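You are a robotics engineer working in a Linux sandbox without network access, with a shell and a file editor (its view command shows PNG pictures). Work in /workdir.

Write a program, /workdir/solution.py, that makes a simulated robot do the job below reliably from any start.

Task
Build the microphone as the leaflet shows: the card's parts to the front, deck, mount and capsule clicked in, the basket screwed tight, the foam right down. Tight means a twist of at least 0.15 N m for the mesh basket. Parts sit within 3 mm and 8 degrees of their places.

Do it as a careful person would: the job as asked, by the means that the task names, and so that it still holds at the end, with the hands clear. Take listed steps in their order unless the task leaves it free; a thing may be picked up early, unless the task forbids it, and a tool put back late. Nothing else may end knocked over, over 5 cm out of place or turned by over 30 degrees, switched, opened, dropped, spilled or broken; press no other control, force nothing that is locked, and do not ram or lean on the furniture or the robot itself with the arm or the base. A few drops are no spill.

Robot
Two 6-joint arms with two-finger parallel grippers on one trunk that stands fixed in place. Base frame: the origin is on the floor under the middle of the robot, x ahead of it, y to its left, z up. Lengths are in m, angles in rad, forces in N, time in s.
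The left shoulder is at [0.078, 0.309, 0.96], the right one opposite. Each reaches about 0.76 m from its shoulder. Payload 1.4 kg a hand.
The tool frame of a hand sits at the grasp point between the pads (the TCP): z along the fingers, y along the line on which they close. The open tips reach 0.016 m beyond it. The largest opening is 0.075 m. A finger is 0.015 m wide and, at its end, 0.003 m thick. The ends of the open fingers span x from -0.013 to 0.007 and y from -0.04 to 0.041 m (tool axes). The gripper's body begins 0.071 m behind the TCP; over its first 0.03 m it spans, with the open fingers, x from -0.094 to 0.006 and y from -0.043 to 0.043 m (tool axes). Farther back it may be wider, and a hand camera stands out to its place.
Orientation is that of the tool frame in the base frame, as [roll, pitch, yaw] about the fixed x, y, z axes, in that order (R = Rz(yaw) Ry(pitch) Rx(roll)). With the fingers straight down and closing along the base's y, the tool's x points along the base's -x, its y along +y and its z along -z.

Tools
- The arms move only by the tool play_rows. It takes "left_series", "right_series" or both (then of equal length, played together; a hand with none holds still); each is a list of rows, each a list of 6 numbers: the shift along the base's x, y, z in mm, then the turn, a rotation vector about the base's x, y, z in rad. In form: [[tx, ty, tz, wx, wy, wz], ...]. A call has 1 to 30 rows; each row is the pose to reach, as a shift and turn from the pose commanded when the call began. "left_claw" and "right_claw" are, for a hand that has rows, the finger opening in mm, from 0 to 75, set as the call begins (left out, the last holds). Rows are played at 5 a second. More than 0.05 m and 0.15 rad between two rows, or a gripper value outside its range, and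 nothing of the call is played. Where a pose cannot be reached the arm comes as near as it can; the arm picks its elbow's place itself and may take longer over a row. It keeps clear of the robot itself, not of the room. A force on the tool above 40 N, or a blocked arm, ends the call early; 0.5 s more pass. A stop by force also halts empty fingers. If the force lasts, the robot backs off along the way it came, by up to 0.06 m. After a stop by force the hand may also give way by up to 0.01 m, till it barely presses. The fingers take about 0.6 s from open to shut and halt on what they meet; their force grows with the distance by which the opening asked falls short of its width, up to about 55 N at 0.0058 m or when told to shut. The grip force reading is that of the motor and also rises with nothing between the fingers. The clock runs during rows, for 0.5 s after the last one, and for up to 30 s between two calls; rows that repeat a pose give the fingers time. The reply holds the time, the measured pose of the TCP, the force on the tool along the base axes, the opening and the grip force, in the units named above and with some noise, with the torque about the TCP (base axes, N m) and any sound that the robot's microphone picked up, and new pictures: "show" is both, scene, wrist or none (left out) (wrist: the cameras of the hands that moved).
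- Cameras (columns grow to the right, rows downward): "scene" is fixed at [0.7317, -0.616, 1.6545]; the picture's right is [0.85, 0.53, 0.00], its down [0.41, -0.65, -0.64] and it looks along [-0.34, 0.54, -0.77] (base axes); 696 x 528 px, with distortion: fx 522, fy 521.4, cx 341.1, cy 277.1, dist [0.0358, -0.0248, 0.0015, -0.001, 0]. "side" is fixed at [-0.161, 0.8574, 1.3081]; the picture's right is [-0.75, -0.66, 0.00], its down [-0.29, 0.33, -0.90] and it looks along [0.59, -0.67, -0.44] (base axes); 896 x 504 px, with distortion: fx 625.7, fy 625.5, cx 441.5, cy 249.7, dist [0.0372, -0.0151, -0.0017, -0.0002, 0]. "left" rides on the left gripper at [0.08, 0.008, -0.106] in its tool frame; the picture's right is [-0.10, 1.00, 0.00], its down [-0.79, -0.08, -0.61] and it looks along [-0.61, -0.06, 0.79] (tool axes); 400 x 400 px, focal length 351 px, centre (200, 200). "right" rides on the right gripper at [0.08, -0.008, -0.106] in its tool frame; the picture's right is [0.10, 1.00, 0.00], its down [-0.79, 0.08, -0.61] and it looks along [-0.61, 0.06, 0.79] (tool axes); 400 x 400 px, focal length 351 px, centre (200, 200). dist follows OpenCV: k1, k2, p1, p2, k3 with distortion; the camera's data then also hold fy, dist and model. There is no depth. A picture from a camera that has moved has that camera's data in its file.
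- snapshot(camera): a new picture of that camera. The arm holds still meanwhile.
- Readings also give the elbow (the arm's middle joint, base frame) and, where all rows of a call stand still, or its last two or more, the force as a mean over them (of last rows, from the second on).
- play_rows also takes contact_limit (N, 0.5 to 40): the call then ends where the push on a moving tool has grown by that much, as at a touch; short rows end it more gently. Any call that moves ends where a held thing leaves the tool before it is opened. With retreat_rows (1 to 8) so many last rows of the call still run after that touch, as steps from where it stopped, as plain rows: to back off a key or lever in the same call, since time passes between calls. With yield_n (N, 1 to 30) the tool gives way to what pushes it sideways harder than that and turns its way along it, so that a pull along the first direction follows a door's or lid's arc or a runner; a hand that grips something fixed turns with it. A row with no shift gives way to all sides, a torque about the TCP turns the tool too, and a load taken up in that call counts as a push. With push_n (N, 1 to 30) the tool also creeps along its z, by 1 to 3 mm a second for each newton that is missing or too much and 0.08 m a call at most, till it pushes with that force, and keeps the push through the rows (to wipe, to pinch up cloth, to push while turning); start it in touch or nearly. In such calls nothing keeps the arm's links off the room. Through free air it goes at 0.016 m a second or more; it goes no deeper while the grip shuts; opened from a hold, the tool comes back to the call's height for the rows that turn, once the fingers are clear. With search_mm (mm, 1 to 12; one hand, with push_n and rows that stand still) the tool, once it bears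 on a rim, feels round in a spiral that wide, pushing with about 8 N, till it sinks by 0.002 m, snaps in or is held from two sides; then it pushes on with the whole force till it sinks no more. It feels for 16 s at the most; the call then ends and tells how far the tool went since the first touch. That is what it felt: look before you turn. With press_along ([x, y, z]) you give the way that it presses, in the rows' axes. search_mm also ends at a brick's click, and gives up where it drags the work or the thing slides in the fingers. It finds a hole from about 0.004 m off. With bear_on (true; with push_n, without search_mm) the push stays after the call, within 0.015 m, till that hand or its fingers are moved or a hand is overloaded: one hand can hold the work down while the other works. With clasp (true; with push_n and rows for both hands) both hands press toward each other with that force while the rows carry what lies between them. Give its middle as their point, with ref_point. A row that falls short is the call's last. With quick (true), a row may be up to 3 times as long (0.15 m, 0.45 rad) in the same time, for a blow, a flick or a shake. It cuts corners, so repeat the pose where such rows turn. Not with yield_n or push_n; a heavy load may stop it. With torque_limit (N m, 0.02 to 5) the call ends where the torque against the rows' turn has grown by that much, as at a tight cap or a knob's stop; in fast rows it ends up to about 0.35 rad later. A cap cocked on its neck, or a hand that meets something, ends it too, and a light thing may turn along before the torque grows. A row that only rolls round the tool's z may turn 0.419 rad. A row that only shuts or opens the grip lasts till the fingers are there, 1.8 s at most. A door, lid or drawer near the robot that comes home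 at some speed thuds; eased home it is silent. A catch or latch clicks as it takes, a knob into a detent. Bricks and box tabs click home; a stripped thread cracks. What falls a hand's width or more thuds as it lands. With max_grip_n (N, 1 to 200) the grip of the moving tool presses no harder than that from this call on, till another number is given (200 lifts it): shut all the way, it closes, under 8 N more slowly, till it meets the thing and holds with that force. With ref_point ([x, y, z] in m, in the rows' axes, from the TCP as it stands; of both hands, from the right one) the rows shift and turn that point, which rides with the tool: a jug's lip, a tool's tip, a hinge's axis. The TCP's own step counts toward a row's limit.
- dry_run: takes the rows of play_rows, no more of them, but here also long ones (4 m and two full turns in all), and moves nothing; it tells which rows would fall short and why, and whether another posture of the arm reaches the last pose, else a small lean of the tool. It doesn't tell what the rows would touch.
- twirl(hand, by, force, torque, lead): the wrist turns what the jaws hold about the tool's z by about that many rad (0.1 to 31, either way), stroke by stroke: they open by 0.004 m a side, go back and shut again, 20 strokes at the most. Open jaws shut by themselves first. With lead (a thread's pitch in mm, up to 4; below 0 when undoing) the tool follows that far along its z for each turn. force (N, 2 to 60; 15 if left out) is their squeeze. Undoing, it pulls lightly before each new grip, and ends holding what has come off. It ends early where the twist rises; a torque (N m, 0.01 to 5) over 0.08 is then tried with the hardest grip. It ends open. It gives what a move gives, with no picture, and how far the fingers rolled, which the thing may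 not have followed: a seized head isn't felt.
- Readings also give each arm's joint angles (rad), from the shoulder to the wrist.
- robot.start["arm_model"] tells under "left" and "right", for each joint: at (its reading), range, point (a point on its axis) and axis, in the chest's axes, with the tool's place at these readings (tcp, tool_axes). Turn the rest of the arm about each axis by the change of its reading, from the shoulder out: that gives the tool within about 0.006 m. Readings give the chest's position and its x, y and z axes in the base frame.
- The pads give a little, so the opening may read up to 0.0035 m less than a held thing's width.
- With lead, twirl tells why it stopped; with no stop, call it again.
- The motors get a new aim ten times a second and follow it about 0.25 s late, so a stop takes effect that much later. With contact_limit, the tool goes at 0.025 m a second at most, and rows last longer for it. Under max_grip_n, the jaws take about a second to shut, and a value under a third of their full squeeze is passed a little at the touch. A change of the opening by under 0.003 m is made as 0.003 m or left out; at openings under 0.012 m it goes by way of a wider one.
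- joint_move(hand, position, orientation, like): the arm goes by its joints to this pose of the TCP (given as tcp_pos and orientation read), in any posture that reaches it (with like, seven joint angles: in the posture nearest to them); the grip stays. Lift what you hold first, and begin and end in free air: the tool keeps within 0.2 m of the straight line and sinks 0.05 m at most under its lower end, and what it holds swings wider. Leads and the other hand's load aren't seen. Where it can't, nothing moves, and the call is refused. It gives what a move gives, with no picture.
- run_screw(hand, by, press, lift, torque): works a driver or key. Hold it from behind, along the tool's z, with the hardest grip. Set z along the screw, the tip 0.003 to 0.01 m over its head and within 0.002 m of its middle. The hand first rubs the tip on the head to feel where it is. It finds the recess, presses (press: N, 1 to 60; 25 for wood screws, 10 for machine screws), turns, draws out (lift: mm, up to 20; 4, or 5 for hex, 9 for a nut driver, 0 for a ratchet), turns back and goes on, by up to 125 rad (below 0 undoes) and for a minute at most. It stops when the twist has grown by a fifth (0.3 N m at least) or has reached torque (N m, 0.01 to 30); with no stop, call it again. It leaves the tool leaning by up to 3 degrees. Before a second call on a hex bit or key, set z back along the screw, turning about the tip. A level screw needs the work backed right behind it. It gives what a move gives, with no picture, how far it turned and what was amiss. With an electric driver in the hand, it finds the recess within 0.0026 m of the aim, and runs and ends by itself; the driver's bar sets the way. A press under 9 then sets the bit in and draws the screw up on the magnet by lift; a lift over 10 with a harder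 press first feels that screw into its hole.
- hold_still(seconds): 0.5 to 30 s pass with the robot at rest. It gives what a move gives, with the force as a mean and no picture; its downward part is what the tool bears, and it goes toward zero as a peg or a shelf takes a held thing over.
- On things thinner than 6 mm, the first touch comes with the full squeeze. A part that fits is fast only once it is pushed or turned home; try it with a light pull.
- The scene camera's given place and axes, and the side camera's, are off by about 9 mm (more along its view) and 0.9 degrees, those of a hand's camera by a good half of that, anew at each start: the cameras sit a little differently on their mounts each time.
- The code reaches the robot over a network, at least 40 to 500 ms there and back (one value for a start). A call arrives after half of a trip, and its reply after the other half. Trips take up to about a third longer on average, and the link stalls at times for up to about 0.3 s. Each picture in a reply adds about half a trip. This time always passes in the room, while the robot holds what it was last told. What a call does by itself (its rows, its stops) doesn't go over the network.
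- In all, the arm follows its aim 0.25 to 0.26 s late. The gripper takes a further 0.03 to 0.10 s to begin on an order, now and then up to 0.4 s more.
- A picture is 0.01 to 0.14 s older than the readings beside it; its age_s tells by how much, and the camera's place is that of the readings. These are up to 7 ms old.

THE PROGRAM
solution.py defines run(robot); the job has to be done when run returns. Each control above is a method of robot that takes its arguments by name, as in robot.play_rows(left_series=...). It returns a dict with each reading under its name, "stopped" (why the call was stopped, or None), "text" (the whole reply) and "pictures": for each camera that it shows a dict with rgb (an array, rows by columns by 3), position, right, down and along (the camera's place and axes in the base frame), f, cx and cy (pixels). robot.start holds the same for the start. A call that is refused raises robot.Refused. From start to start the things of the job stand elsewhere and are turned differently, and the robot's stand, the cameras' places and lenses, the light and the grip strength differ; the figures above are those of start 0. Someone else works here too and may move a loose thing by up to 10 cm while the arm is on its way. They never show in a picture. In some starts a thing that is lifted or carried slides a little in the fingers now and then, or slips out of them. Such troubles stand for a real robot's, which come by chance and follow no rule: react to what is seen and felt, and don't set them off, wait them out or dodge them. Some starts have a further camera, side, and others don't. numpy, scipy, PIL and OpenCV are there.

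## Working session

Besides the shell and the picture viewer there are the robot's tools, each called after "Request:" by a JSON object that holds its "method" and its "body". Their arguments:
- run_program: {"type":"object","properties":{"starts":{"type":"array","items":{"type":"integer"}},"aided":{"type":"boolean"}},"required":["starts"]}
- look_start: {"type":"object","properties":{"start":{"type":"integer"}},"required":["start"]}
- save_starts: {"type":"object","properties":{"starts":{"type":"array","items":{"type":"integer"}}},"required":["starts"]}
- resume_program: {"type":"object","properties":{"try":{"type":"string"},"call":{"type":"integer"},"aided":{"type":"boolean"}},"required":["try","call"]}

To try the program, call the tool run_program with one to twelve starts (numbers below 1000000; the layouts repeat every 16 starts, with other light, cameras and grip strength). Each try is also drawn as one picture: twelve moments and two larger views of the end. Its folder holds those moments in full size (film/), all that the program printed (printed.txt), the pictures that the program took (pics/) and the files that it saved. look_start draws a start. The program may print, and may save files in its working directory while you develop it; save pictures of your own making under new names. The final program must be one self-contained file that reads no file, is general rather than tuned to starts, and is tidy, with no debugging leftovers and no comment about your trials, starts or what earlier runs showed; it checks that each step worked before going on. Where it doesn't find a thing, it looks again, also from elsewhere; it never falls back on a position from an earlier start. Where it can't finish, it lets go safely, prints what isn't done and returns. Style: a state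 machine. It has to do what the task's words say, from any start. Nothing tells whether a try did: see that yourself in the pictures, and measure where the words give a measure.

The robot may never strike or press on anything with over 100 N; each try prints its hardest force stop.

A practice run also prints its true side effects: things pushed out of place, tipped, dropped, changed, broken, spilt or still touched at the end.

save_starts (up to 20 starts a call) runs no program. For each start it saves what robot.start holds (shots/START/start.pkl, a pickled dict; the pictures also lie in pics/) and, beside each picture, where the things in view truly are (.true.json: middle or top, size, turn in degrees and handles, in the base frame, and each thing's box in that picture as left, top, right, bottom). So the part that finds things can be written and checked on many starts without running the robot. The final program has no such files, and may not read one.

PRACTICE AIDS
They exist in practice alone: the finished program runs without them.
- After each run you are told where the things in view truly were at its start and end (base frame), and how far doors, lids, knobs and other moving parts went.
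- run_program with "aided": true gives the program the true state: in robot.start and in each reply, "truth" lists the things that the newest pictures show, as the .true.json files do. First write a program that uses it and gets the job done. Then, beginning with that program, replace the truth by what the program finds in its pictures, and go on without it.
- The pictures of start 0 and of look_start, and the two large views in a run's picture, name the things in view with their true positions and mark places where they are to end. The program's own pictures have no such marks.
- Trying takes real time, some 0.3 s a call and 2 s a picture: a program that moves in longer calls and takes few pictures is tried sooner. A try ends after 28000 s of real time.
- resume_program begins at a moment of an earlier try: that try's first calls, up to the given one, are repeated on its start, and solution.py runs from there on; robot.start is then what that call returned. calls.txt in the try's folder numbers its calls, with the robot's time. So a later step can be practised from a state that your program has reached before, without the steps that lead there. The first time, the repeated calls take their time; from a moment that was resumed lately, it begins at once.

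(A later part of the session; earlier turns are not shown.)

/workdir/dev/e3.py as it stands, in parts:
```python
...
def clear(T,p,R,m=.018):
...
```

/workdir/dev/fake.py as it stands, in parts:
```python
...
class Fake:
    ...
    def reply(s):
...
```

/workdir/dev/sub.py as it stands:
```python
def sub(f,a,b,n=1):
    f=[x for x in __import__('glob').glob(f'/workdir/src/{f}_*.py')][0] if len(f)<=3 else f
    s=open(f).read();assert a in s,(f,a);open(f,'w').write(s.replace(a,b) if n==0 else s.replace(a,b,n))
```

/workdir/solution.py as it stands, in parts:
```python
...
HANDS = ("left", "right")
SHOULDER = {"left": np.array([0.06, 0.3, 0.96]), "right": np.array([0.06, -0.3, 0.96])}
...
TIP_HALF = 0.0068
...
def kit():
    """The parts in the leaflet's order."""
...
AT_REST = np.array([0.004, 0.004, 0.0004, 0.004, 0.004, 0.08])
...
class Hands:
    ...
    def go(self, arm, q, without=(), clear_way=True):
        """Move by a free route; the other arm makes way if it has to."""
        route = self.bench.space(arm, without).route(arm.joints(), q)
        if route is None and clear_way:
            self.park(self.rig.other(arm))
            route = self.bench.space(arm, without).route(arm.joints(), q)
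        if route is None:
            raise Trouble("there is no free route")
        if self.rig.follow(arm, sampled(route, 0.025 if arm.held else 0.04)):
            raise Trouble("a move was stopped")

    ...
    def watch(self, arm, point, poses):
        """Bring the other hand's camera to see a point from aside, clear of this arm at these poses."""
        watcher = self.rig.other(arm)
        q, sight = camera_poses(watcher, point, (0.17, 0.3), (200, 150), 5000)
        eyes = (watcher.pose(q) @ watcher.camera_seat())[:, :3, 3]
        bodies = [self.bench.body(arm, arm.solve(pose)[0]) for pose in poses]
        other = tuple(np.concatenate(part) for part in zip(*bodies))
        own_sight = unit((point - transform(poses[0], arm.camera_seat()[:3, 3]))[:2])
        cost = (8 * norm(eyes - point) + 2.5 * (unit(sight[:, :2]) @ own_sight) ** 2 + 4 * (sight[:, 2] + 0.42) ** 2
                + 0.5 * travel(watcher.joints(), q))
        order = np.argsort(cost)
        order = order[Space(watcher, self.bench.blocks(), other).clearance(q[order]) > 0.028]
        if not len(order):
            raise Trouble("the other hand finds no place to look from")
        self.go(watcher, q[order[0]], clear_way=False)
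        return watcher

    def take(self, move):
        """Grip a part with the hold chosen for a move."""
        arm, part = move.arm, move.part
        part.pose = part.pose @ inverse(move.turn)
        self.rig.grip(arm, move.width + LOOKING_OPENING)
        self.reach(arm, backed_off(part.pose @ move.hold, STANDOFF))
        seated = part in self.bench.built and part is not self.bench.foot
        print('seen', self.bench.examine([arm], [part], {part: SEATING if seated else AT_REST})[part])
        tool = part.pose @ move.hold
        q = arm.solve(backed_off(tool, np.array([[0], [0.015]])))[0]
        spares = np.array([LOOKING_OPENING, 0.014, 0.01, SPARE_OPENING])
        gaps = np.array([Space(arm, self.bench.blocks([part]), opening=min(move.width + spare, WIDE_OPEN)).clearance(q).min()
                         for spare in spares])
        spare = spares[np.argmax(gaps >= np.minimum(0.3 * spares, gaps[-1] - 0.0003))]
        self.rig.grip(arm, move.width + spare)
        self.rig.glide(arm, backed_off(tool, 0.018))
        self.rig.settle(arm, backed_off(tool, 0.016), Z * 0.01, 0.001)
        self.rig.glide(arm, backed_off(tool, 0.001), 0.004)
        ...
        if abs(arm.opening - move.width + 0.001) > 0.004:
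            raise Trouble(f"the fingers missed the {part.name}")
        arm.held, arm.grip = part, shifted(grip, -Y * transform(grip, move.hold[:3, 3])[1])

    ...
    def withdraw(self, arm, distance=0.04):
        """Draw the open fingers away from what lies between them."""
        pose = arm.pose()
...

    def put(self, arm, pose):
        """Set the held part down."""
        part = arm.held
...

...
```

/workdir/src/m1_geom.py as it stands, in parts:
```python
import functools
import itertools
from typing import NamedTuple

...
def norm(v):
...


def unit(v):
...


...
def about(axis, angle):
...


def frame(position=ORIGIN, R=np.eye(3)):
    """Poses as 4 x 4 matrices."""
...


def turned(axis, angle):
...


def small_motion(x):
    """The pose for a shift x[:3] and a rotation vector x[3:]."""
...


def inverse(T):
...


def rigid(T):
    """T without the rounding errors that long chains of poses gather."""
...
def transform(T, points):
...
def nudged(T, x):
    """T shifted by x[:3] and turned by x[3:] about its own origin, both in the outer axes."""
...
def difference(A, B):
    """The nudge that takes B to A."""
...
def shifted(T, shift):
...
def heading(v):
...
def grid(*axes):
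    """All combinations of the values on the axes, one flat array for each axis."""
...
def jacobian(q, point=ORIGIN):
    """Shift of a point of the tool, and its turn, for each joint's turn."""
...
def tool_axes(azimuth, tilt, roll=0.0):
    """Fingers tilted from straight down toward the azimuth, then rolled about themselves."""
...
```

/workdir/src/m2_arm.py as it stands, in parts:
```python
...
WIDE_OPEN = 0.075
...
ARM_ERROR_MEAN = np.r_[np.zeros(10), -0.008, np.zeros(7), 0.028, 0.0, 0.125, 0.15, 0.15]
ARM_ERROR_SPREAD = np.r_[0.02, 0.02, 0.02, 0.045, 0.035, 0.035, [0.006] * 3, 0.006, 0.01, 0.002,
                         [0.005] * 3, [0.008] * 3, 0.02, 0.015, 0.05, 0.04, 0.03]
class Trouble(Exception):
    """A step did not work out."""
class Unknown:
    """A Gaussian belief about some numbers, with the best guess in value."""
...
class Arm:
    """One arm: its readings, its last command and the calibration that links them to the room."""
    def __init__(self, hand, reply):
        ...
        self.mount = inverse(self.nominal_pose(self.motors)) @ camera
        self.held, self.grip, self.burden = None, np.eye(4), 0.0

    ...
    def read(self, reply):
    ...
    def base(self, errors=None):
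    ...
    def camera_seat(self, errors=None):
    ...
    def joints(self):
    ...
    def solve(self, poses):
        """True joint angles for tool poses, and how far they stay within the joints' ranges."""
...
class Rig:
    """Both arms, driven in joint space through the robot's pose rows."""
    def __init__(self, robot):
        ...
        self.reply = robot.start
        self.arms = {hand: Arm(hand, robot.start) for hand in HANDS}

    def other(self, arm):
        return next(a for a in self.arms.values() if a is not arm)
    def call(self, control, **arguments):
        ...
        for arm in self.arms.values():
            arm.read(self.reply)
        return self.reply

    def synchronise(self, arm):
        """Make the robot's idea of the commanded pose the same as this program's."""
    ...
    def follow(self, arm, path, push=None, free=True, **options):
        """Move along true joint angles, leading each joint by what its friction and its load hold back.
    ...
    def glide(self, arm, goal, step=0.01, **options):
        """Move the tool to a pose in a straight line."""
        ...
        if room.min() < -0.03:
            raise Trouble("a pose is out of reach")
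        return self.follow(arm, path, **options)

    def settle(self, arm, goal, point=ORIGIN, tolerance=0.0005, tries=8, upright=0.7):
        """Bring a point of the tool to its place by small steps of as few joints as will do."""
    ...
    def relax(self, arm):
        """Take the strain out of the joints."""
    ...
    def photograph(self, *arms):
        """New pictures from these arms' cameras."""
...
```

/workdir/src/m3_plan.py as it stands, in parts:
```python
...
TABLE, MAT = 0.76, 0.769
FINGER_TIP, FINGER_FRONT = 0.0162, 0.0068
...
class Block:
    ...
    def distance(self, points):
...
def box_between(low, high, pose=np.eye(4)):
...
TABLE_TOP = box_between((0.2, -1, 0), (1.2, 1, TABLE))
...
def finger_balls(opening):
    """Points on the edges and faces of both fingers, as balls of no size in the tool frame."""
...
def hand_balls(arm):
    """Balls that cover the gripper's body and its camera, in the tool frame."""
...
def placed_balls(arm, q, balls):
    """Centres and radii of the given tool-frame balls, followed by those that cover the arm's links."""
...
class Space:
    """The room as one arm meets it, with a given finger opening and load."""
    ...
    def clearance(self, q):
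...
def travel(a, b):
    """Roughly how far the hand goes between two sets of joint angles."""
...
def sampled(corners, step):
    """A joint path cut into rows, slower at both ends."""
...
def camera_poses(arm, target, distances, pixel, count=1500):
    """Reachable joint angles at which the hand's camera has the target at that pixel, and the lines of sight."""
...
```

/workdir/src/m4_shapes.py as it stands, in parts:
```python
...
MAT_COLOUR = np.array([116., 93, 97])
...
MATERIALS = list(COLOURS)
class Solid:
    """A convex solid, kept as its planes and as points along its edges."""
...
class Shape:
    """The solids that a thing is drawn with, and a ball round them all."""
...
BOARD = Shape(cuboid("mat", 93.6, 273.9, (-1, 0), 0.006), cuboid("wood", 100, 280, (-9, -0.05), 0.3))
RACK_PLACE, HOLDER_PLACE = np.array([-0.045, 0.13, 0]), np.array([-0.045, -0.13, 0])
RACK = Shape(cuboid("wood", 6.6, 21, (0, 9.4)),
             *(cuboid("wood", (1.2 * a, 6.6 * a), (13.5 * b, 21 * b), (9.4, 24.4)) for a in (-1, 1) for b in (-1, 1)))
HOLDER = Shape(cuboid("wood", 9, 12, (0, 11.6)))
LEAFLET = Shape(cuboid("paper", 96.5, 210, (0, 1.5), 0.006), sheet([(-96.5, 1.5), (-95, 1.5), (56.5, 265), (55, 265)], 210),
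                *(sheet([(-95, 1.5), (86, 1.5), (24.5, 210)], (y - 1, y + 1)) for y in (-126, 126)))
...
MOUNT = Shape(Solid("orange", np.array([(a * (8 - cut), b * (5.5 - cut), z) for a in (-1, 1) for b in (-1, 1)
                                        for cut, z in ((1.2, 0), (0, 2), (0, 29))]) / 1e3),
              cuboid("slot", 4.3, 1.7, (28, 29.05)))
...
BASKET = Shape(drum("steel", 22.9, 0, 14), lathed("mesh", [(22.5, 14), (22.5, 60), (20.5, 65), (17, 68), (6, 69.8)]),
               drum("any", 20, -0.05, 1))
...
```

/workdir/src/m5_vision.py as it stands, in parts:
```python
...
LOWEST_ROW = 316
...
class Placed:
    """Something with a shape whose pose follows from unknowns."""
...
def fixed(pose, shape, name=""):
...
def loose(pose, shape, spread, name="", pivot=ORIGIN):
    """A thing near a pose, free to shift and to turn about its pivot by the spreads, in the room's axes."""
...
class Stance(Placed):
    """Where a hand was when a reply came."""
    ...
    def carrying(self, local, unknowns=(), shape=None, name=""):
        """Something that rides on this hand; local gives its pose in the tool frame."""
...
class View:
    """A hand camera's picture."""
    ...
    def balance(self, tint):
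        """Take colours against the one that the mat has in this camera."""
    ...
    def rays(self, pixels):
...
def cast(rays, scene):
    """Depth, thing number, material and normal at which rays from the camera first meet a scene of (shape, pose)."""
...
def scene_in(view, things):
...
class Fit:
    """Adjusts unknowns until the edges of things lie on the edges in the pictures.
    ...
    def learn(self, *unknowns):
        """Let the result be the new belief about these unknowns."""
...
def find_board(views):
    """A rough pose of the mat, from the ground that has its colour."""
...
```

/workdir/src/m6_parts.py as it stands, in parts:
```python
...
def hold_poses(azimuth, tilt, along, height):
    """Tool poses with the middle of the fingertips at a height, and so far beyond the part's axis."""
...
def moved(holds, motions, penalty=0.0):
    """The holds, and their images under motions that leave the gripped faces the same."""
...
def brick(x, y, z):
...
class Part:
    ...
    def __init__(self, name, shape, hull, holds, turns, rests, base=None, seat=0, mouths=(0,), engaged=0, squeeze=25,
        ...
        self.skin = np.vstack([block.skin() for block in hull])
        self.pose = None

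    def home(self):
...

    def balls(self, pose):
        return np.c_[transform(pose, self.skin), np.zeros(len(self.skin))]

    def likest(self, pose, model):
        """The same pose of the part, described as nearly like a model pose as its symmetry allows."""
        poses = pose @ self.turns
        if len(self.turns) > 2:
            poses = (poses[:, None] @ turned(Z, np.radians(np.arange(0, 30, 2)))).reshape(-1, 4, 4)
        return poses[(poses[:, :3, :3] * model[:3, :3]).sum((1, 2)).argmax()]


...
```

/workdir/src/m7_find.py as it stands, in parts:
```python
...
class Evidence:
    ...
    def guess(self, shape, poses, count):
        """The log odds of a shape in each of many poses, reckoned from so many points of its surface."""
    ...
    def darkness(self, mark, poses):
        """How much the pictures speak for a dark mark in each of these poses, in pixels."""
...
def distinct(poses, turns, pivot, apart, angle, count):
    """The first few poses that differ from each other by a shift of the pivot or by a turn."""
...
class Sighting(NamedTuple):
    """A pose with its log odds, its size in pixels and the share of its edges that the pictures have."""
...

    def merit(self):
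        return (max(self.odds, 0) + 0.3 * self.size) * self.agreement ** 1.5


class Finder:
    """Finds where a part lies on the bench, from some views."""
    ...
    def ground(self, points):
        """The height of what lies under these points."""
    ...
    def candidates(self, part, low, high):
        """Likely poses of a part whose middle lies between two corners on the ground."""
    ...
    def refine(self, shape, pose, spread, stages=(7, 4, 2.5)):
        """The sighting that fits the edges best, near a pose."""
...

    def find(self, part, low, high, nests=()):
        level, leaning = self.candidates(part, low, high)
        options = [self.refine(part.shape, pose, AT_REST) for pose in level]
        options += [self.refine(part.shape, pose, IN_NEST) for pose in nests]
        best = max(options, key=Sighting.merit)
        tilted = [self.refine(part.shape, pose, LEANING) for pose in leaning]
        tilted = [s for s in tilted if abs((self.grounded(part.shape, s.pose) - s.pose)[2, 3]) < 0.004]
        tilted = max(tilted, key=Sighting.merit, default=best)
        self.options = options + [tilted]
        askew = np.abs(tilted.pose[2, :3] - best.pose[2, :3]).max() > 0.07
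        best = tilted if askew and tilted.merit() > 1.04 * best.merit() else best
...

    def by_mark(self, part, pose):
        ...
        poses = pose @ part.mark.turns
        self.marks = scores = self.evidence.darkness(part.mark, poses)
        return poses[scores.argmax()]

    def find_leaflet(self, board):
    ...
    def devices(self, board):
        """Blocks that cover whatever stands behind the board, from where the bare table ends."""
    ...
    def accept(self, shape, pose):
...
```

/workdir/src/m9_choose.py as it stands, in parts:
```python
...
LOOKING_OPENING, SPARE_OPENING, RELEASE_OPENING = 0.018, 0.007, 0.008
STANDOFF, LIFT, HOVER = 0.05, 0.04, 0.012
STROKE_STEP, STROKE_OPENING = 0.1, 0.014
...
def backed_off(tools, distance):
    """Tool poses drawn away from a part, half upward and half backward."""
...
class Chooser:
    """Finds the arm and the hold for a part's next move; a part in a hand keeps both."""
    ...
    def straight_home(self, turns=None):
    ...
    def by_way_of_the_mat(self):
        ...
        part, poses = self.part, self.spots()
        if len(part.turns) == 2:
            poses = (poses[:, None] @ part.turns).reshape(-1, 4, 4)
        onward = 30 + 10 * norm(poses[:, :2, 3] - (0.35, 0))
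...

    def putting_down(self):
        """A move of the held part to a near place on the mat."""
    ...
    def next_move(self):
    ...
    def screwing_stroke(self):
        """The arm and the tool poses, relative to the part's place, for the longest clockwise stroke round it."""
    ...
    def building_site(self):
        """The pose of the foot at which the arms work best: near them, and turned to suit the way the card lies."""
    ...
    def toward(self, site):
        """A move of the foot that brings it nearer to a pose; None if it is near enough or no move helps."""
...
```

```bash
cd /workdir && cp -r src src_ctx6 && python3 - <<'E'
exec(open('dev/sub.py').read())
sub('m1','import functools\nimport itertools\n','''"""Builds the microphone kit with two arms, guided by the cameras on their hands.

The arms are first calibrated against the kit's mat. Every part is found, and later followed in the hand and
on the microphone, by fitting its shape to the pictures. The state machine that runs the job is the class Job.
"""
import collections
import copy
import enum
import functools
import itertools
import re
''')
sub('m2','''        self.arms = {hand: Arm(hand, robot.start) for hand in HANDS}
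''','''        self.arms = {hand: Arm(hand, robot.start) for hand in HANDS}
        self.sounds = collections.Counter()
''')
sub('m2','''            arm.read(self.reply)
        return self.reply
''','''            arm.read(self.reply)
        self.sounds.update(re.findall(r"\\w+", str(self.reply.get("heard"))))
        return self.reply
''')
sub('m6','''        if len(self.turns) > 2:
            poses = (poses[:, None] @ turned(Z, np.radians(np.arange(0, 30, 2)))).reshape(-1, 4, 4)
        return poses[(poses[:, :3, :3] * model[:3, :3]).sum((1, 2)).argmax()]
''','''        pose = poses[(poses[:, :3, :3] * model[:3, :3]).sum((1, 2)).argmax()]
        return pose @ turned(Z, heading((inverse(pose) @ model)[:2, 0])) if self.round else pose
''')
sub('m6','''        self.pose = None
''','''        self.round = len(turns) > 2
        self.pose = None
''')
sub('m6','''    def balls(self, pose):''','''    def is_guided(self):
        """Whether the part stands in line with its home, no higher than the first of its mouths."""
        if not self.base or self.base.pose is None or self.pose is None:
            return False
        local = inverse(self.home()) @ self.likest(self.pose, self.home())
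        return norm(local[:2, 3]) < 0.008 and local[2, 2] > 0.95 and -0.006 < local[2, 3] < self.mouths[0] + 0.004

    def rise(self):
        """How far the part stands above its home."""
        return (inverse(self.home()) @ self.likest(self.pose, self.home()))[2, 3]

    def way_home(self):
        """Poses on the part's way down through its guides."""
        return self.home() @ frame(Z * np.arange(0, self.mouths[0] + 0.003, 0.002)[:, None])

    def balls(self, pose):''')
sub('m7','        self.options = options + [tilted]\n','')
sub('m7','''        self.marks = scores = self.evidence.darkness(part.mark, poses)
        return poses[scores.argmax()]
''','''        return poses[self.evidence.darkness(part.mark, poses).argmax()]

    def choose(self, part, poses, spread):
        """The best sighting of a part near one of these poses."""
        poses = poses[np.argsort(-self.evidence.guess(part.shape, poses, 200))]
        poses = distinct(poses, part.turns, part.shape.centre, 0.003, 0.12, 5)
        return max((self.refine(part.shape, pose, spread) for pose in poses), key=Sighting.merit)
''')
sub('m7','''    def find(self, part, low, high, nests=()):
        level, leaning = self.candidates(part, low, high)
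        options = [self.refine(part.shape, pose, AT_REST) for pose in level]
        options += [self.refine(part.shape, pose, IN_NEST) for pose in nests]
''','''    def find(self, part, low, high, nests=()):
        """The best sighting of a part between two corners on the ground, or in one of its nests."""
        level, leaning = self.candidates(part, low, high)
        options = [self.refine(part.shape, pose, AT_REST) for pose in level]
        options += [self.choose(part, nests, IN_NEST)] if len(nests) else []
''')
sub('m7','''    def merit(self):
''','''    def is_sure(self):
        return self.agreement > 0.53 and self.odds > 0.1 * self.size > 15

    def merit(self):
''')
sub('m9','''        if len(part.turns) == 2:
''','''        if not part.round:
''')
E
cat > src/m8_bench.py <<'E'


# ----------------------------------------------------------------------------- the bench

UNSEEN_ROOM = [TABLE_TOP, box_between((0.29, -1, 0), (1.2, 1, 0.9)),
               box_between((0.38, 0.15, 0), (1.2, 1, 1.03)), box_between((0.38, -1, 0), (1.2, -0.4, 1.03))]
BOARD_HULL = [brick(100, 280, (-50, 0)), brick(6.6, 21, (0, 24.5)).moved(frame(RACK_PLACE)),
              brick(9, 12, (0, 11.6)).moved(frame(HOLDER_PLACE))]
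LEAFLET_HULL = [brick((-8, 4), 213, (-3, 310)).moved(frame((-0.0965, 0, 0), about(Y, 0.52))), brick((-40, 88), 128, (0, 210))]
IN_HAND = np.array([0.003, 0.0005, 0.003, 0.03, 0.08, 0.03])
IN_PLACE = np.array([0.0003, 0.0003, 0.0004, 0.004, 0.004, 0.01])
SEATING = np.array([0.0007, 0.0007, 0.004, 0.03, 0.03, 0.03])
FOOT_SLIDE = np.array([0.002, 0.002, 0.0002, 0.002, 0.002, 0.03])
FROM_AFAR, FROM_NEAR = (14, 7, 4, 2.5), (7, 4, 2.5)


class Bench:
    """What is known about the things on the bench, kept up to date from the hands' cameras."""

    def __init__(self, rig):
        self.rig = rig
        self.tint = {hand: MAT_COLOUR for hand in HANDS}
        self.board = self.leaflet = None
        self.furniture = UNSEEN_ROOM
        self.parts = kit()
        self.foot = self.parts[0]
        self.built = [self.foot]
        self.lost = []

    def holder(self, part):
        return next((arm for arm in self.rig.arms.values() if arm.held is part), None)

    def standing(self, without=()):
        """The parts whose places are known and that no hand holds."""
        return [p for p in self.parts if p.pose is not None and p not in without and not self.holder(p)]

    def showing(self):
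        """The parts of the microphone that can be seen from outside."""
        covered = {"card": "tube", "mount": "basket", "capsule": "basket", "deck": "foam", "basket": "foam"}
        return [p for p in self.built if covered.get(p.name) not in [other.name for other in self.built]]

    def microphone(self):
        """All that is built, as one part in the foot's frame."""
        whole = copy.copy(self.foot)
        whole.shape = Shape(*(Solid(MATERIALS[solid.material], transform(inverse(whole.pose) @ part.pose, solid.corners))
                              for part in self.built for solid in part.shape.solids))
        return whole

    def place(self, part, pose):
        """Note a part's pose; the foot takes along what is built on it."""
        for other in self.built[1:] if part is self.foot else ():
            other.pose = rigid(pose @ inverse(part.pose) @ other.pose)
        part.pose = pose

    def blocks(self, without=()):
        """All that is in the way, with room for the lost parts wherever they may have got to."""
        blocks = [block.moved(part.pose) for part in self.standing(without) for block in part.hull]
        for part in self.lost:
            top = max(p.pose[2, 3] + 2 * p.shape.radius for p in self.built) if part is self.foot else MAT + 0.08
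            blocks.append(box_between((*(part.pose[:2, 3] - 0.13), TABLE), (*(part.pose[:2, 3] + 0.13), top)))
        return self.furniture + blocks

    @staticmethod
    def load(arm):
        return arm.held.balls(arm.grip) if arm.held else None

    def body(self, arm, q=None):
        """Balls that cover an arm with what it holds."""
        balls = [finger_balls(arm.opening)[::4], finger_balls(WIDE_OPEN)[::3], hand_balls(arm)]
        balls += [self.load(arm)] * bool(arm.held)
        return placed_balls(arm, arm.joints() if q is None else q, np.vstack(balls))

    def space(self, arm, without=()):
        return Space(arm, self.blocks(without), self.body(self.rig.other(arm)), load=self.load(arm))

    def fixtures(self):
        things = [fixed(self.board, BOARD), fixed(self.board @ frame(RACK_PLACE), RACK),
                  fixed(self.board @ frame(HOLDER_PLACE), HOLDER)]
        return things if self.leaflet is None else [*things, fixed(self.leaflet, LEAFLET)]

    def finder(self, views, wanted, others=()):
        """A finder for the wanted parts among all that is known."""
        known = self.standing(wanted)
        shelves = [BOARD_HULL[0].moved(self.board)] + [p.hull[0].moved(p.pose) for p in known if p is self.foot]
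        return Finder(views, [*self.fixtures(), *others, *(fixed(part.pose, part.shape) for part in known)], shelves)

    def views(self, *arms):
        """New views from these arms, and the stances of both."""
        pictures = self.rig.photograph(*arms)
        stances = {arm: Stance(arm) for arm in self.rig.arms.values()}
        return [View(stances[arm], pictures[arm.hand], self.tint[arm.hand]) for arm in arms], stances

    def calibrate(self, views):
        """Find the mat, and from it the arms' errors and the cameras' tints. Returns the fit and how well it matched."""
        board = loose(find_board(views), BOARD, [0.04, 0.04, 0, 0, 0, 0.08])
        unknowns = [u for view in views for u in view.stance.unknowns] + board.unknowns
        sights = [(view, [board, *view.fingers], []) for view in views]
        pixels = np.transpose(grid(np.arange(4, 400, 8), np.arange(4, LOWEST_ROW, 8)))
        for stages in ((120, 70), (40, 25, 25)):
            Fit([(view, [board], []) for view in views], unknowns, stages)
            for hand in HANDS:
                own = [(view, things) for view, things, _ in sights if view.stance.arm.hand == hand]
                mat = np.vstack([view.rgb[pixels[:, 1], pixels[:, 0]][cast(view.rays(pixels), scene_in(view, things))[2] == 1]
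                                 for view, things in own])
                self.tint[hand] = np.median(mat, 0) if len(mat) > 100 else MAT_COLOUR
                for view, _ in own:
                    view.balance(self.tint[hand])
        fit = Fit(sights, unknowns, (14, 14, 9, 6, 4, 3, 2.5))
        self.board = rigid(board.pose())
        return fit, min(np.median([fit.agreement(board, view)[0] for view in views if view.stance.arm.hand == hand])
                        for hand in HANDS)

    def steady(self, views):
        """Correct the places of these views by the mat."""
        board, *fixtures = self.fixtures()
        Fit([(view, [board, *view.fingers], fixtures) for view in views],
            [u for view in views for u in view.stance.unknowns], FROM_NEAR)
        return views

    def placings(self, stances, spreads):
        """Every part as a thing to fit: in a hand, on the foot, or at rest; spreads gives their freedom."""
        foot_shift = Unknown(spreads.get(self.foot, FOOT_SLIDE))
        things = {}
        for part in self.parts:
            arm = self.holder(part)
            if arm:
                things[part] = stances[arm].carrying(lambda x, grip=arm.grip: small_motion(x) @ grip,
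                                                     [Unknown(spreads.get(part, IN_HAND))], part.shape)
            elif part.pose is not None:
                spread = np.zeros(6) if part is self.foot else spreads.get(part, IN_PLACE)
                own = loose(part.pose, part.shape, spread, pivot=part.shape.centre)
                things[part] = own if part not in self.built else Placed(
                    lambda x, y, place=own.place, foot=self.foot.pose: nudged(foot, x) @ inverse(foot) @ place(y),
                    [foot_shift, *own.unknowns], part.shape)
        return things

    def examine(self, arms, parts, spreads=None, stages=FROM_AFAR, trials=None):
        """Look from these arms and correct the poses of these parts. Returns how well each one matched.

        With trials, the first part is taken to be near whichever of those poses suits the pictures best.
        """
        views, stances = self.views(*arms)
        fingers = {arm: stance.fingers() for arm, stance in stances.items()}
        if trials is not None:
            finder = self.finder(views, parts[:1], [finger for pair in fingers.values() for finger in pair])
            pose, arm = finder.choose(parts[0], trials, LEANING / 2).pose, self.holder(parts[0])
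            if arm:
                arm.grip = inverse(stances[arm].pose()) @ pose
            else:
                parts[0].pose = pose
        things = self.placings(stances, spreads or {})
        board, *fixtures = self.fixtures()
        matched = [things[part] for part in parts]
        hiding = fixtures + [thing for part, thing in things.items() if part not in parts]
        sights = [(view, [board, *matched, *(finger for arm in arms for finger in fingers[arm])],
                   hiding + [finger for arm in fingers if arm not in arms for finger in fingers[arm]]) for view in views]
        fit = Fit(sights, [u for thing in (*(stances[arm] for arm in arms), *matched) for u in thing.unknowns], stages)
        for arm in arms:
            arm.trim = small_motion(stances[arm].unknowns[1].value)
        for part, thing in things.items():
            arm = self.holder(part)
            if arm:
                arm.grip = rigid(inverse(stances[arm].pose()) @ thing.pose())
            else:
                part.pose = rigid(thing.pose())
        return {part: fit.agreement(things[part]) for part in parts}
E
cat > src/ma_hands.py <<'E'


# ----------------------------------------------------------------------------- handling

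SOFT_GRIP = 0.0035
GOOD_MATCH = 0.5
PARKED = {hand: frame((0.24, 0.38 * np.sign(SHOULDER[hand][1]), 1.0), tool_axes(0, 0.1)) for hand in HANDS}


class Lost(Trouble):
    """A part is not where it was thought to be."""

    def __init__(self, part):
        super().__init__(f"the {part.name} is not where it was expected")
        self.part = part


class Hands:
    """Moves the arms about, and picks parts up and puts them down."""

    def __init__(self, bench):
        self.bench, self.rig = bench, bench.rig

    def go(self, arm, q, clear_way=True):
        """Move by a free route; the other arm makes way if it has to."""
        route = self.bench.space(arm).route(arm.joints(), q)
        if route is None and clear_way:
            self.park(self.rig.other(arm))
            route = self.bench.space(arm).route(arm.joints(), q)
        if route is None:
            raise Trouble("there is no free route")
        if self.rig.follow(arm, sampled(route, 0.025 if arm.held else 0.04)):
            raise Trouble("a move was stopped")
        self.check_grip(arm)

    def reach(self, arm, pose):
        q, room = arm.solve(pose)
        if room < -0.02:
            raise Trouble("a pose is out of reach")
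        self.go(arm, q)

    def park(self, arm):
        q = arm.solve(PARKED[arm.hand])[0]
        if travel(arm.joints(), q) > 0.03:
            self.go(arm, q, clear_way=False)

    def withdraw(self, arm, distance=0.04):
        """Draw the open fingers away from what lies between them."""
        pose = arm.pose()
        ways = unit([Z - pose[:3, 2], Z - 3 * pose[:3, 2], -pose[:3, 2], Z, Z - X, 0.3 * Z - X])
        for goal in shifted(pose, np.vstack([ways, ways / 2]) * distance):
            if arm.solve(goal)[1] > -0.01:
                self.rig.glide(arm, goal, 0.007)
                return

    def watch(self, arm, point, poses):
        """Bring the other hand's camera to see a point from aside, clear of this arm at these poses."""
        watcher = self.rig.other(arm)
        q, sight = camera_poses(watcher, point, (0.17, 0.3), (200, 150), 5000)
        eyes = (watcher.pose(q) @ watcher.camera_seat())[:, :3, 3]
        bodies = [self.bench.body(arm, arm.solve(pose)[0]) for pose in poses]
        other = tuple(np.concatenate(part) for part in zip(*bodies))
        own_sight = unit((point - transform(poses[0], arm.camera_seat()[:3, 3]))[:2])
        cost = (8 * norm(eyes - point) + 2.5 * (unit(sight[:, :2]) @ own_sight) ** 2 + 4 * (sight[:, 2] + 0.42) ** 2
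                + 0.5 * travel(watcher.joints(), q))
        order = np.argsort(cost)
        order = order[Space(watcher, self.bench.blocks(), other).clearance(q[order]) > 0.028]
        if not len(order):
            raise Trouble("the other hand finds no place to look from")
        self.go(watcher, q[order[0]], clear_way=False)
        return watcher

    def check_grip(self, arm):
        """Make sure that the fingers have not closed on nothing."""
        if arm.held and arm.opening < min(arm.width - 0.005, 0.4 * arm.width):
            raise Trouble(f"the {arm.held.name} slipped out")

    def open_for(self, arm, part, tool, width):
        """Open the fingers as wide as the things round a part allow."""
        q = arm.solve(backed_off(tool, np.array([[0], [0.015]])))[0]
        spares = np.array([LOOKING_OPENING, 0.014, 0.01, SPARE_OPENING])
        gaps = np.array([Space(arm, self.bench.blocks([part]), opening=min(width + spare, WIDE_OPEN)).clearance(q).min()
                         for spare in spares])
        self.rig.grip(arm, width + spares[np.argmax(gaps >= np.minimum(0.3 * spares, gaps[-1] - 0.0003))])

    def take(self, part, move):
        """Grip a part with the hold chosen for a move."""
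        arm, bench = move.arm, self.bench
        self.park(self.rig.other(arm))
        part.pose = part.pose @ inverse(move.turn)
        self.rig.grip(arm, move.width + LOOKING_OPENING)
        self.reach(arm, backed_off(part.pose @ move.hold, STANDOFF))
        if part.is_guided():
            seen = bench.examine([arm], [part, *(p for p in bench.showing() if p is not part)], {part: SEATING})
        else:
            seen = bench.examine([arm], [part], {part: AT_REST})
        if seen[part][0] < GOOD_MATCH:
            raise Lost(part)
        tool = part.pose @ move.hold
        self.open_for(arm, part, tool, move.width)
        self.rig.glide(arm, backed_off(tool, 0.018))
        self.rig.settle(arm, backed_off(tool, 0.016), Z * 0.01, 0.001)
        self.rig.glide(arm, backed_off(tool, 0.001), 0.004)
        if self.rig.settle(arm, tool, Z * 0.01, 0.0008) > 0.004:
            raise Trouble(f"the fingers do not get round the {part.name}")
        grip = inverse(arm.pose()) @ part.pose
        self.rig.grip(arm, 0 if part.squeeze else move.width - SOFT_GRIP, part.squeeze or 200)
        if abs(arm.opening - move.width + 0.001) > min(0.004, 0.5 * move.width) + SOFT_GRIP * (not part.squeeze):
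            raise Trouble(f"the fingers missed the {part.name}")
        arm.held, arm.width = part, arm.opening
        arm.grip = shifted(grip, -Y * transform(grip, move.hold[:3, 3])[1])

    def lift(self, arm, height=LIFT):
        arm.burden = arm.held.weight
        if self.rig.glide(arm, shifted(arm.pose(), Z * height), 0.006, free=False):
            raise Trouble("a move was stopped")
        self.check_grip(arm)

    def find_in_hand(self, arm, arms=None):
        """Measure how the part sits in the hand, also after it has slid."""
        part, arms = arm.held, arms or [arm]
        if self.bench.examine(arms, [part])[part][0] < 0.65:
            x, z, turn = grid(np.linspace(-0.016, 0.016, 9), np.linspace(-0.016, 0.016, 9), np.linspace(-0.6, 0.6, 9))
            slides = frame(Z * 0.01) @ frame(np.c_[x, 0 * x, z], about(Y, turn)) @ frame(-Z * 0.01)
            if self.bench.examine(arms, [part], trials=arm.pose() @ slides @ arm.grip)[part][0] < 0.4:
                raise Trouble(f"the {part.name} does not show in the hand")

    def let_go(self, arm, play=RELEASE_OPENING):
        part = arm.held
        self.rig.relax(arm)
        part.pose = arm.pose() @ arm.grip
        self.rig.grip(arm, arm.opening + play + 0.001)
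        arm.held = None
        self.withdraw(arm)

    def put(self, arm, pose):
        """Set the held part down."""
        part = arm.held
        self.reach(arm, shifted(pose @ inverse(arm.grip), Z * 0.025))
        if part is not self.bench.foot:
            self.find_in_hand(arm)
        tool = pose @ inverse(arm.grip)
        self.rig.glide(arm, shifted(tool, Z * 0.008), 0.005)
        self.rig.settle(arm, shifted(tool, Z * 0.006), arm.grip[:3, 3], 0.002, 3)
        self.rig.glide(arm, shifted(tool, -Z * 0.003), 0.002, free=False)
        self.let_go(arm)
        part.pose = frame((*part.pose[:2, 3], pose[2, 3]), pose[:3, :3])
        if self.bench.examine([arm], [part], {part: AT_REST * [1, 1, 1, 1, 1, 1.5]}, (25, *FROM_AFAR))[part][0] < GOOD_MATCH:
            raise Lost(part)
E
python3 - <<'E'
exec(open('/workdir/dev/sub.py').read())
sub('m2','self.held, self.grip, self.burden = None, np.eye(4), 0.0','self.held, self.grip, self.width, self.burden = None, np.eye(4), 0.0, 0.0')
E
cat > src/mb_scout.py <<'E'


# ----------------------------------------------------------------------------- looking round

WORKPLACE = np.array([0.45, -0.06, MAT])
SEARCHED = np.array([[-0.16, -0.42, 0], [0.13, 0.42, 0]])
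SEARCH_ORDER = ("foam", "tube", "foot", "card", "basket", "deck", "capsule", "mount")


def in_open_view(cameras, points):
    """Which points each camera pose shows beside and between its fingers, and how far off they are."""
    local = transform(inverse(cameras), points)
    u, v = np.moveaxis(local[..., :2] / np.maximum(local[..., 2:], 1e-3) * 351 + 200, -1, 0)
    inside = (local[..., 2] > 0) & (np.abs(u - 200) < 180) & (v > 20)
    return inside & ((v < 150) | ((np.abs(u - 200) < 70) & (v < 290))), norm(local)


def patch(low, high, step=0.03):
    """Points at the height of the parts, between two corners on the ground."""
    x, y = grid(*(np.linspace(a, b, 2 + int((b - a) / step)) for a, b in zip(low[:2], high[:2])))
    return np.c_[x, y, 0 * x + MAT + 0.02]


class Scout:
    """Searches the bench with the hands' cameras."""

    def __init__(self, hands):
        self.hands, self.bench, self.rig = hands, hands.bench, hands.rig
        self.random = np.random.default_rng(0)

    def view_from(self, arm, q):
        self.hands.go(arm, q)
        return self.bench.views(arm)[0]

    def free_arms(self):
        """The arms that hold nothing, one after the other, each with wide fingers and the bench to itself."""
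        for arm in self.rig.arms.values():
            if not arm.held:
                self.hands.park(self.rig.other(arm))
                if arm.opening < WIDE_OPEN - 0.005:
                    self.hands.park(arm)
                    self.rig.grip(arm, WIDE_OPEN)
                yield arm

    def overview(self):
        """One view from high up for each hand."""
        views = []
        for arm in self.free_arms():
            side = np.sign(SHOULDER[arm.hand][1])
            q, sight = camera_poses(arm, WORKPLACE - Y * side * 0.06, (0.42, 0.5), (200, 110), 6000)
            roll = np.abs((arm.pose(q) @ arm.camera_seat())[:, 2, 0])
            cost = roll - 3 * sight @ unit([0.3, -side, -1.1]) + 10 * (self.bench.space(arm).clearance(q) < 0.03)
            views += self.view_from(arm, q[cost.argmin()])
        return views

    def cover(self, points, count, distances=(0.27, 0.42)):
        """So many views for each free hand, which between them show these points."""
        views, seen = [], np.zeros(len(points))
        for arm in self.free_arms():
            own = np.where((points[:, 1] - points[:, 1].mean()) * np.sign(SHOULDER[arm.hand][1]) > -0.05, 1, 0.3)
            targets = points[self.random.choice(len(points), 24, p=own / own.sum())]
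            q = np.vstack([camera_poses(arm, target, distances, (200, 95), 300)[0] for target in targets])
            q = q[self.bench.space(arm).clearance(q) > 0.03]
            cameras = arm.pose(q) @ arm.camera_seat()
            shown, far = in_open_view(cameras, points)
            steep = cameras[:, 2, 3:] - points[:, 2] > 0.55 * far
            worth = shown * steep * np.minimum(1, np.mean(distances) / far) ** 4 * own
            for _ in range(count if len(q) else 0):
                best = (24 * worth @ 0.3 ** seen / len(points) - travel(arm.joints(), q)).argmax()
                views += self.view_from(arm, q[best])
                seen += worth[best]
                worth[travel(q[best], q) < 0.08] *= 0.3
        return views

    def nests(self, part):
        """The places off the ground where a part can be."""
        nests = [self.bench.board @ nest for nest in part.nests]
        return np.array(nests + list(part.way_home() if part.base in self.bench.built and part in self.bench.lost else ()))

    def survey(self):
        """Calibrate the arms, and find the furniture and the parts. Returns the parts that remain doubtful."""
        bench = self.bench
        views = self.overview()
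        views += self.cover(transform(find_board(views), patch((-0.13, -0.39), (0.13, 0.39)) - Z * MAT), 5)
        fit, agreement = bench.calibrate(views)
        if agreement < 0.4:
            for arm in self.rig.arms.values():
                arm.errors = Unknown(ARM_ERROR_SPREAD, ARM_ERROR_MEAN)
            raise Trouble("the mat does not show clearly")
        fit.learn(*(arm.errors for arm in self.rig.arms.values()))
        finder = bench.finder(views, bench.parts)
        leaflet = finder.find_leaflet(bench.board)
        if leaflet.agreement > GOOD_MATCH:
            bench.leaflet = leaflet.pose
            finder.accept(LEAFLET, leaflet.pose)
        corners, doubtful = transform(bench.board, SEARCHED)[:, :2], []
        for part in sorted(bench.parts, key=lambda part: SEARCH_ORDER.index(part.name)):
            sighting = finder.find(part, *corners, self.nests(part))
            part.pose = sighting.pose
            if sighting.is_sure():
                finder.accept(part.shape, part.pose)
            else:
                doubtful.append(part)
        tall = UNSEEN_ROOM[2:] if bench.leaflet is None else [block.moved(bench.leaflet) for block in LEAFLET_HULL]
        bench.furniture = [TABLE_TOP, *(block.moved(bench.board) for block in BOARD_HULL), *finder.devices(bench.board), *tall]
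        return doubtful

    def locate(self, part):
        """Search for a part round its last known place, then all over the bench, then round the best guess."""
        bench, place = self.bench, part.middle()
        wanted, sought = (bench.built, bench.microphone()) if part is bench.foot else ([part], part)
        for reach, count in ((0.14, 2), (None, 4), (0.05, 2)):
            low, high = transform(bench.board, SEARCHED * 1.1) if reach is None else (place - reach, place + reach)
            views = bench.steady(self.cover(patch(low, high), count, (0.27, 0.42) if reach is None else (0.2, 0.36)))
            sighting = bench.finder(views, wanted).find(sought, low[:2], high[:2], self.nests(part))
            place = transform(sighting.pose, sought.shape.centre)
            if sighting.is_sure():
                bench.place(part, sighting.pose)
                return
        raise Trouble(f"the {part.name} is nowhere to be seen")

    def tell_ends(self, part):
        """Look at both ends of a lying part, to see which one has the mark."""
        blocks, scores = self.bench.blocks([part]), np.zeros(len(part.mark.turns))
        for end in part.pose @ part.mark.turns:
            target, options = transform(end, part.mark.points.mean(0)), []
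            for arm in self.rig.arms.values():
                q, sight = camera_poses(arm, target, (0.14, 0.3), (200, 130), 4000)
                eyes = (arm.pose(q) @ arm.camera_seat())[:, :3, 3]
                lines = target + (eyes - target) * np.linspace(0.03, 0.6, 30)[:, None, None]
                open_ = np.min([block.distance(lines).min(0) for block in blocks], 0) > 0.001
                worth = -(sight @ end[:3, 2]) / norm(eyes - target) * open_ * (Space(arm, blocks).clearance(q) > 0.025)
                options += [(worth.max(), arm, q[worth.argmax()])] if len(q) else []
            worth, arm, q = max(options, key=lambda option: option[0])
            if worth > 1:
                self.hands.park(self.rig.other(arm))
                self.rig.grip(arm, WIDE_OPEN)
                finder = self.bench.finder(self.bench.steady(self.view_from(arm, q)), [part])
                sighting = finder.refine(part.shape, part.pose, AT_REST, FROM_AFAR)
                if sighting.agreement < GOOD_MATCH:
                    raise Lost(part)
                scores += finder.evidence.darkness(part.mark, sighting.pose @ part.mark.turns)
                if np.ptp(scores) > 25:
                    break
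        part.pose = part.pose @ part.mark.turns[scores.argmax()]
E
cat > src/mc_fitter.py <<'E'


# ----------------------------------------------------------------------------- fitting parts

CLICK_FORCES = np.arange(9, 31, 3)
BASKET_GRIP, BASKET_PUSH = 25, 3
FREE_TWIST, TIGHT_TWIST = 0.008, 0.028
LONGEST_SCREWING = 32


def pushing(forces, lever):
    """Wrenches at the TCP for downward forces that act at the end of a lever from it."""
    down = -Z * np.asarray(forces, float)[..., None]
    return np.concatenate(np.broadcast_arrays(down, np.cross(lever, down)), -1)


class Fitter:
    """Puts parts into the microphone with one hand, while the other hand's camera watches."""

    def __init__(self, hands):
        self.hands, self.bench, self.rig = hands, hands.bench, hands.rig

    @staticmethod
    def height(arm):
        """How far the held part is above its home."""
        return (inverse(arm.held.home()) @ arm.pose() @ arm.grip)[2, 3]

    @staticmethod
    def tool_for(arm, rise):
        """The tool's pose that has the held part so far above its home."""
        return arm.held.home() @ frame(Z * rise) @ inverse(arm.grip)

    @staticmethod
    def pitched(arm, q, rise):
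        """Joint angles from which the held part is higher by the shoulder's pitch alone."""
        return q + np.multiply.outer(rise / jacobian(q, arm.grip[:3, 3])[2, 1], np.eye(6)[1])

    def look(self, arm, stages=FROM_NEAR):
        """Measure the held part against the microphone with both cameras."""
        self.hands.check_grip(arm)
        arms, part, stack = [arm, self.rig.other(arm)], arm.held, self.bench.showing()
        seen = self.bench.examine(arms, [part, *stack], stages=stages)
        if np.average([seen[p][0] for p in stack], weights=[seen[p][1] + 1 for p in stack]) < 0.4:
            raise Lost(self.bench.foot)
        if seen[part][0] < 0.55:
            self.hands.find_in_hand(arm, arms)
            self.bench.examine(arms, [part, *stack], stages=FROM_NEAR)

    def hover(self, arm, low):
        """Bring the held part over the microphone, and the other hand to watch it go down so low."""
        part = arm.held
        hover, lowest = self.tool_for(arm, part.mouths[0] + HOVER), self.tool_for(arm, low)
        self.hands.reach(arm, hover)
        self.hands.watch(arm, transform(part.home(), Z * part.mouths[0]),
                         [hover, lowest, backed_off(lowest, 0.04), shifted(lowest, -Z * 0.04)])
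        self.look(arm, FROM_AFAR)

    def align(self, arm, mouth):
        """Bring the held part to where the shoulder's pitch alone takes it into a mouth at that height."""
        def above(rise):
            return arm.pose(self.pitched(arm, arm.solve(self.tool_for(arm, mouth))[0], rise))

        self.rig.glide(arm, above(0.005), 0.004)
        for _ in range(4):
            self.rig.settle(arm, above(0.004), arm.grip[:3, 3], 0.0004, upright=0.25)
            self.look(arm)
            miss = difference(above(self.height(arm) - mouth) @ arm.grip, arm.pose() @ arm.grip)
            if norm(miss[:2]) < 0.0007 and norm(miss[3:]) < 0.035:
                break

    def sink(self, arm, rise):
        """Lower the held part to a height without moving it aside."""
        drop = rise - self.height(arm)
        steps = np.linspace(0, drop, 3 + int(abs(drop) / 0.002))[1:]
        self.rig.follow(arm, self.pitched(arm, arm.joints(), steps), free=False)

    def enter(self, arm, mouth):
        """Try to get the held part into a mouth at that height."""
        for _ in range(4):
            self.align(arm, mouth)
            self.sink(arm, mouth - 0.006)
            for force in (0, 3, 6):
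                if force:
                    self.press(arm, force)
                if self.height(arm) < mouth - 0.0022 - 0.0002 * force:
                    return True
            self.rig.relax(arm)
            self.sink(arm, mouth + 0.004)
        return False

    def lower(self, arm, rise):
        """Slide the held part down its guides to a height, or until it stops."""
        while (left := self.height(arm) - rise) > 0.002:
            self.rig.glide(arm, self.tool_for(arm, rise + max(left - 0.012, 0)), 0.004, free=False)
            if self.height(arm) - rise > left - 0.001:
                return

    def press(self, arm, force):
        """Push the held part straight down."""
        push = pushing([max(force - 1.5, 0), force], arm.pose()[:3, :3] @ arm.grip[:3, 3])
        return self.rig.follow(arm, [arm.joints()] * 2, push)

    def push_home(self, arm):
        """Push the held part to its seat; one that clicks is pushed ever harder until it does."""
        part, clicks = arm.held, self.rig.sounds["snap"]
        self.lower(arm, 0.002 * part.clicks)
        for force in (3, 6, *CLICK_FORCES) if part.clicks else (3,):
            if self.rig.sounds["snap"] > clicks or self.press(arm, force):
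                break

    def insert(self, arm, through):
        """Bring the held part into its guides, and with through right down to its seat. Ends with it let go."""
        part = arm.held
        low = 0.0 if through else part.engaged
        self.hover(arm, low)
        if not self.enter(arm, part.mouths[0]):
            raise Trouble(f"the {part.name} does not go in")
        for mouth in part.mouths[1:]:
            self.lower(arm, mouth + 0.006)
            if not self.enter(arm, mouth):
                self.sink(arm, mouth - 0.002)
        if through and part.squeeze:
            self.push_home(arm)
        else:
            self.lower(arm, part.engaged)
            if part.squeeze:
                self.press(arm, 3)
        self.hands.let_go(arm)

    def measure(self, part, arms):
        """See how far down its guides a part has gone."""
        stack = [p for p in self.bench.showing() if p is not part]
        trials = np.vstack([part.way_home(), part.pose[None]])
        if self.bench.examine(arms, [part, *stack], {part: SEATING}, FROM_NEAR, trials)[part][0] < 0.45 or not part.is_guided():
            raise Lost(part)
        part.pose = part.likest(part.pose, part.home())

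    def tamp(self, part, arm):
        """Press a soft part down by its top, with the fingertips."""
        top, tilt = transform(part.pose, Z * part.shape.corners[:, 2].max()), np.radians([35.0])
        tool = frame(top) @ hold_poses(heading(top - SHOULDER[arm.hand])[None], tilt, TIP_HALF * np.cos(tilt), TIP_HALF * np.sin(tilt))[0]
        self.hands.reach(arm, shifted(tool, Z * 0.03))
        self.rig.grip(arm, 0.014)
        self.rig.glide(arm, shifted(tool, Z * 0.003))
        force = 2
        while force < 11 and (drop := tool[2, 3] - arm.pose()[2, 3]) < part.rise() + 0.003:
            push = pushing(force, tool[:3, :3] @ [TIP_HALF, 0, FINGER_TIP])
            self.rig.follow(arm, [arm.solve(shifted(tool, -Z * (drop + 0.002)))[0]], push)
            force += 2 * (tool[2, 3] - arm.pose()[2, 3] < drop + 0.002)
        self.rig.relax(arm)
        self.rig.glide(arm, shifted(tool, Z * 0.02))
        self.rig.grip(arm, WIDE_OPEN)

    def stroke(self, arm, tools, axis, twists):
        """Turn the basket through these tool poses. Returns how far it went, and whether it has become tight.

        The soft joints fall short of the turn in proportion to the twist; twists gathers these shortfalls.
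        """
        path, k, excess = arm.solve(tools)[0], 0, 0.0
        while k < len(tools) - 1 and excess < TIGHT_TWIST:
            rows = slice(k + 1, k + (2 if excess > 0.01 else 3))
            if self.rig.follow(arm, path[rows], pushing(BASKET_PUSH, axis - tools[rows, :3, 3])):
                raise Trouble("screwing was stopped")
            k += len(path[rows])
            twists.append(difference(arm.pose(), tools[k])[5])
            excess = twists[-1] - min(np.median(twists), 2 * FREE_TWIST)
        self.rig.relax(arm)
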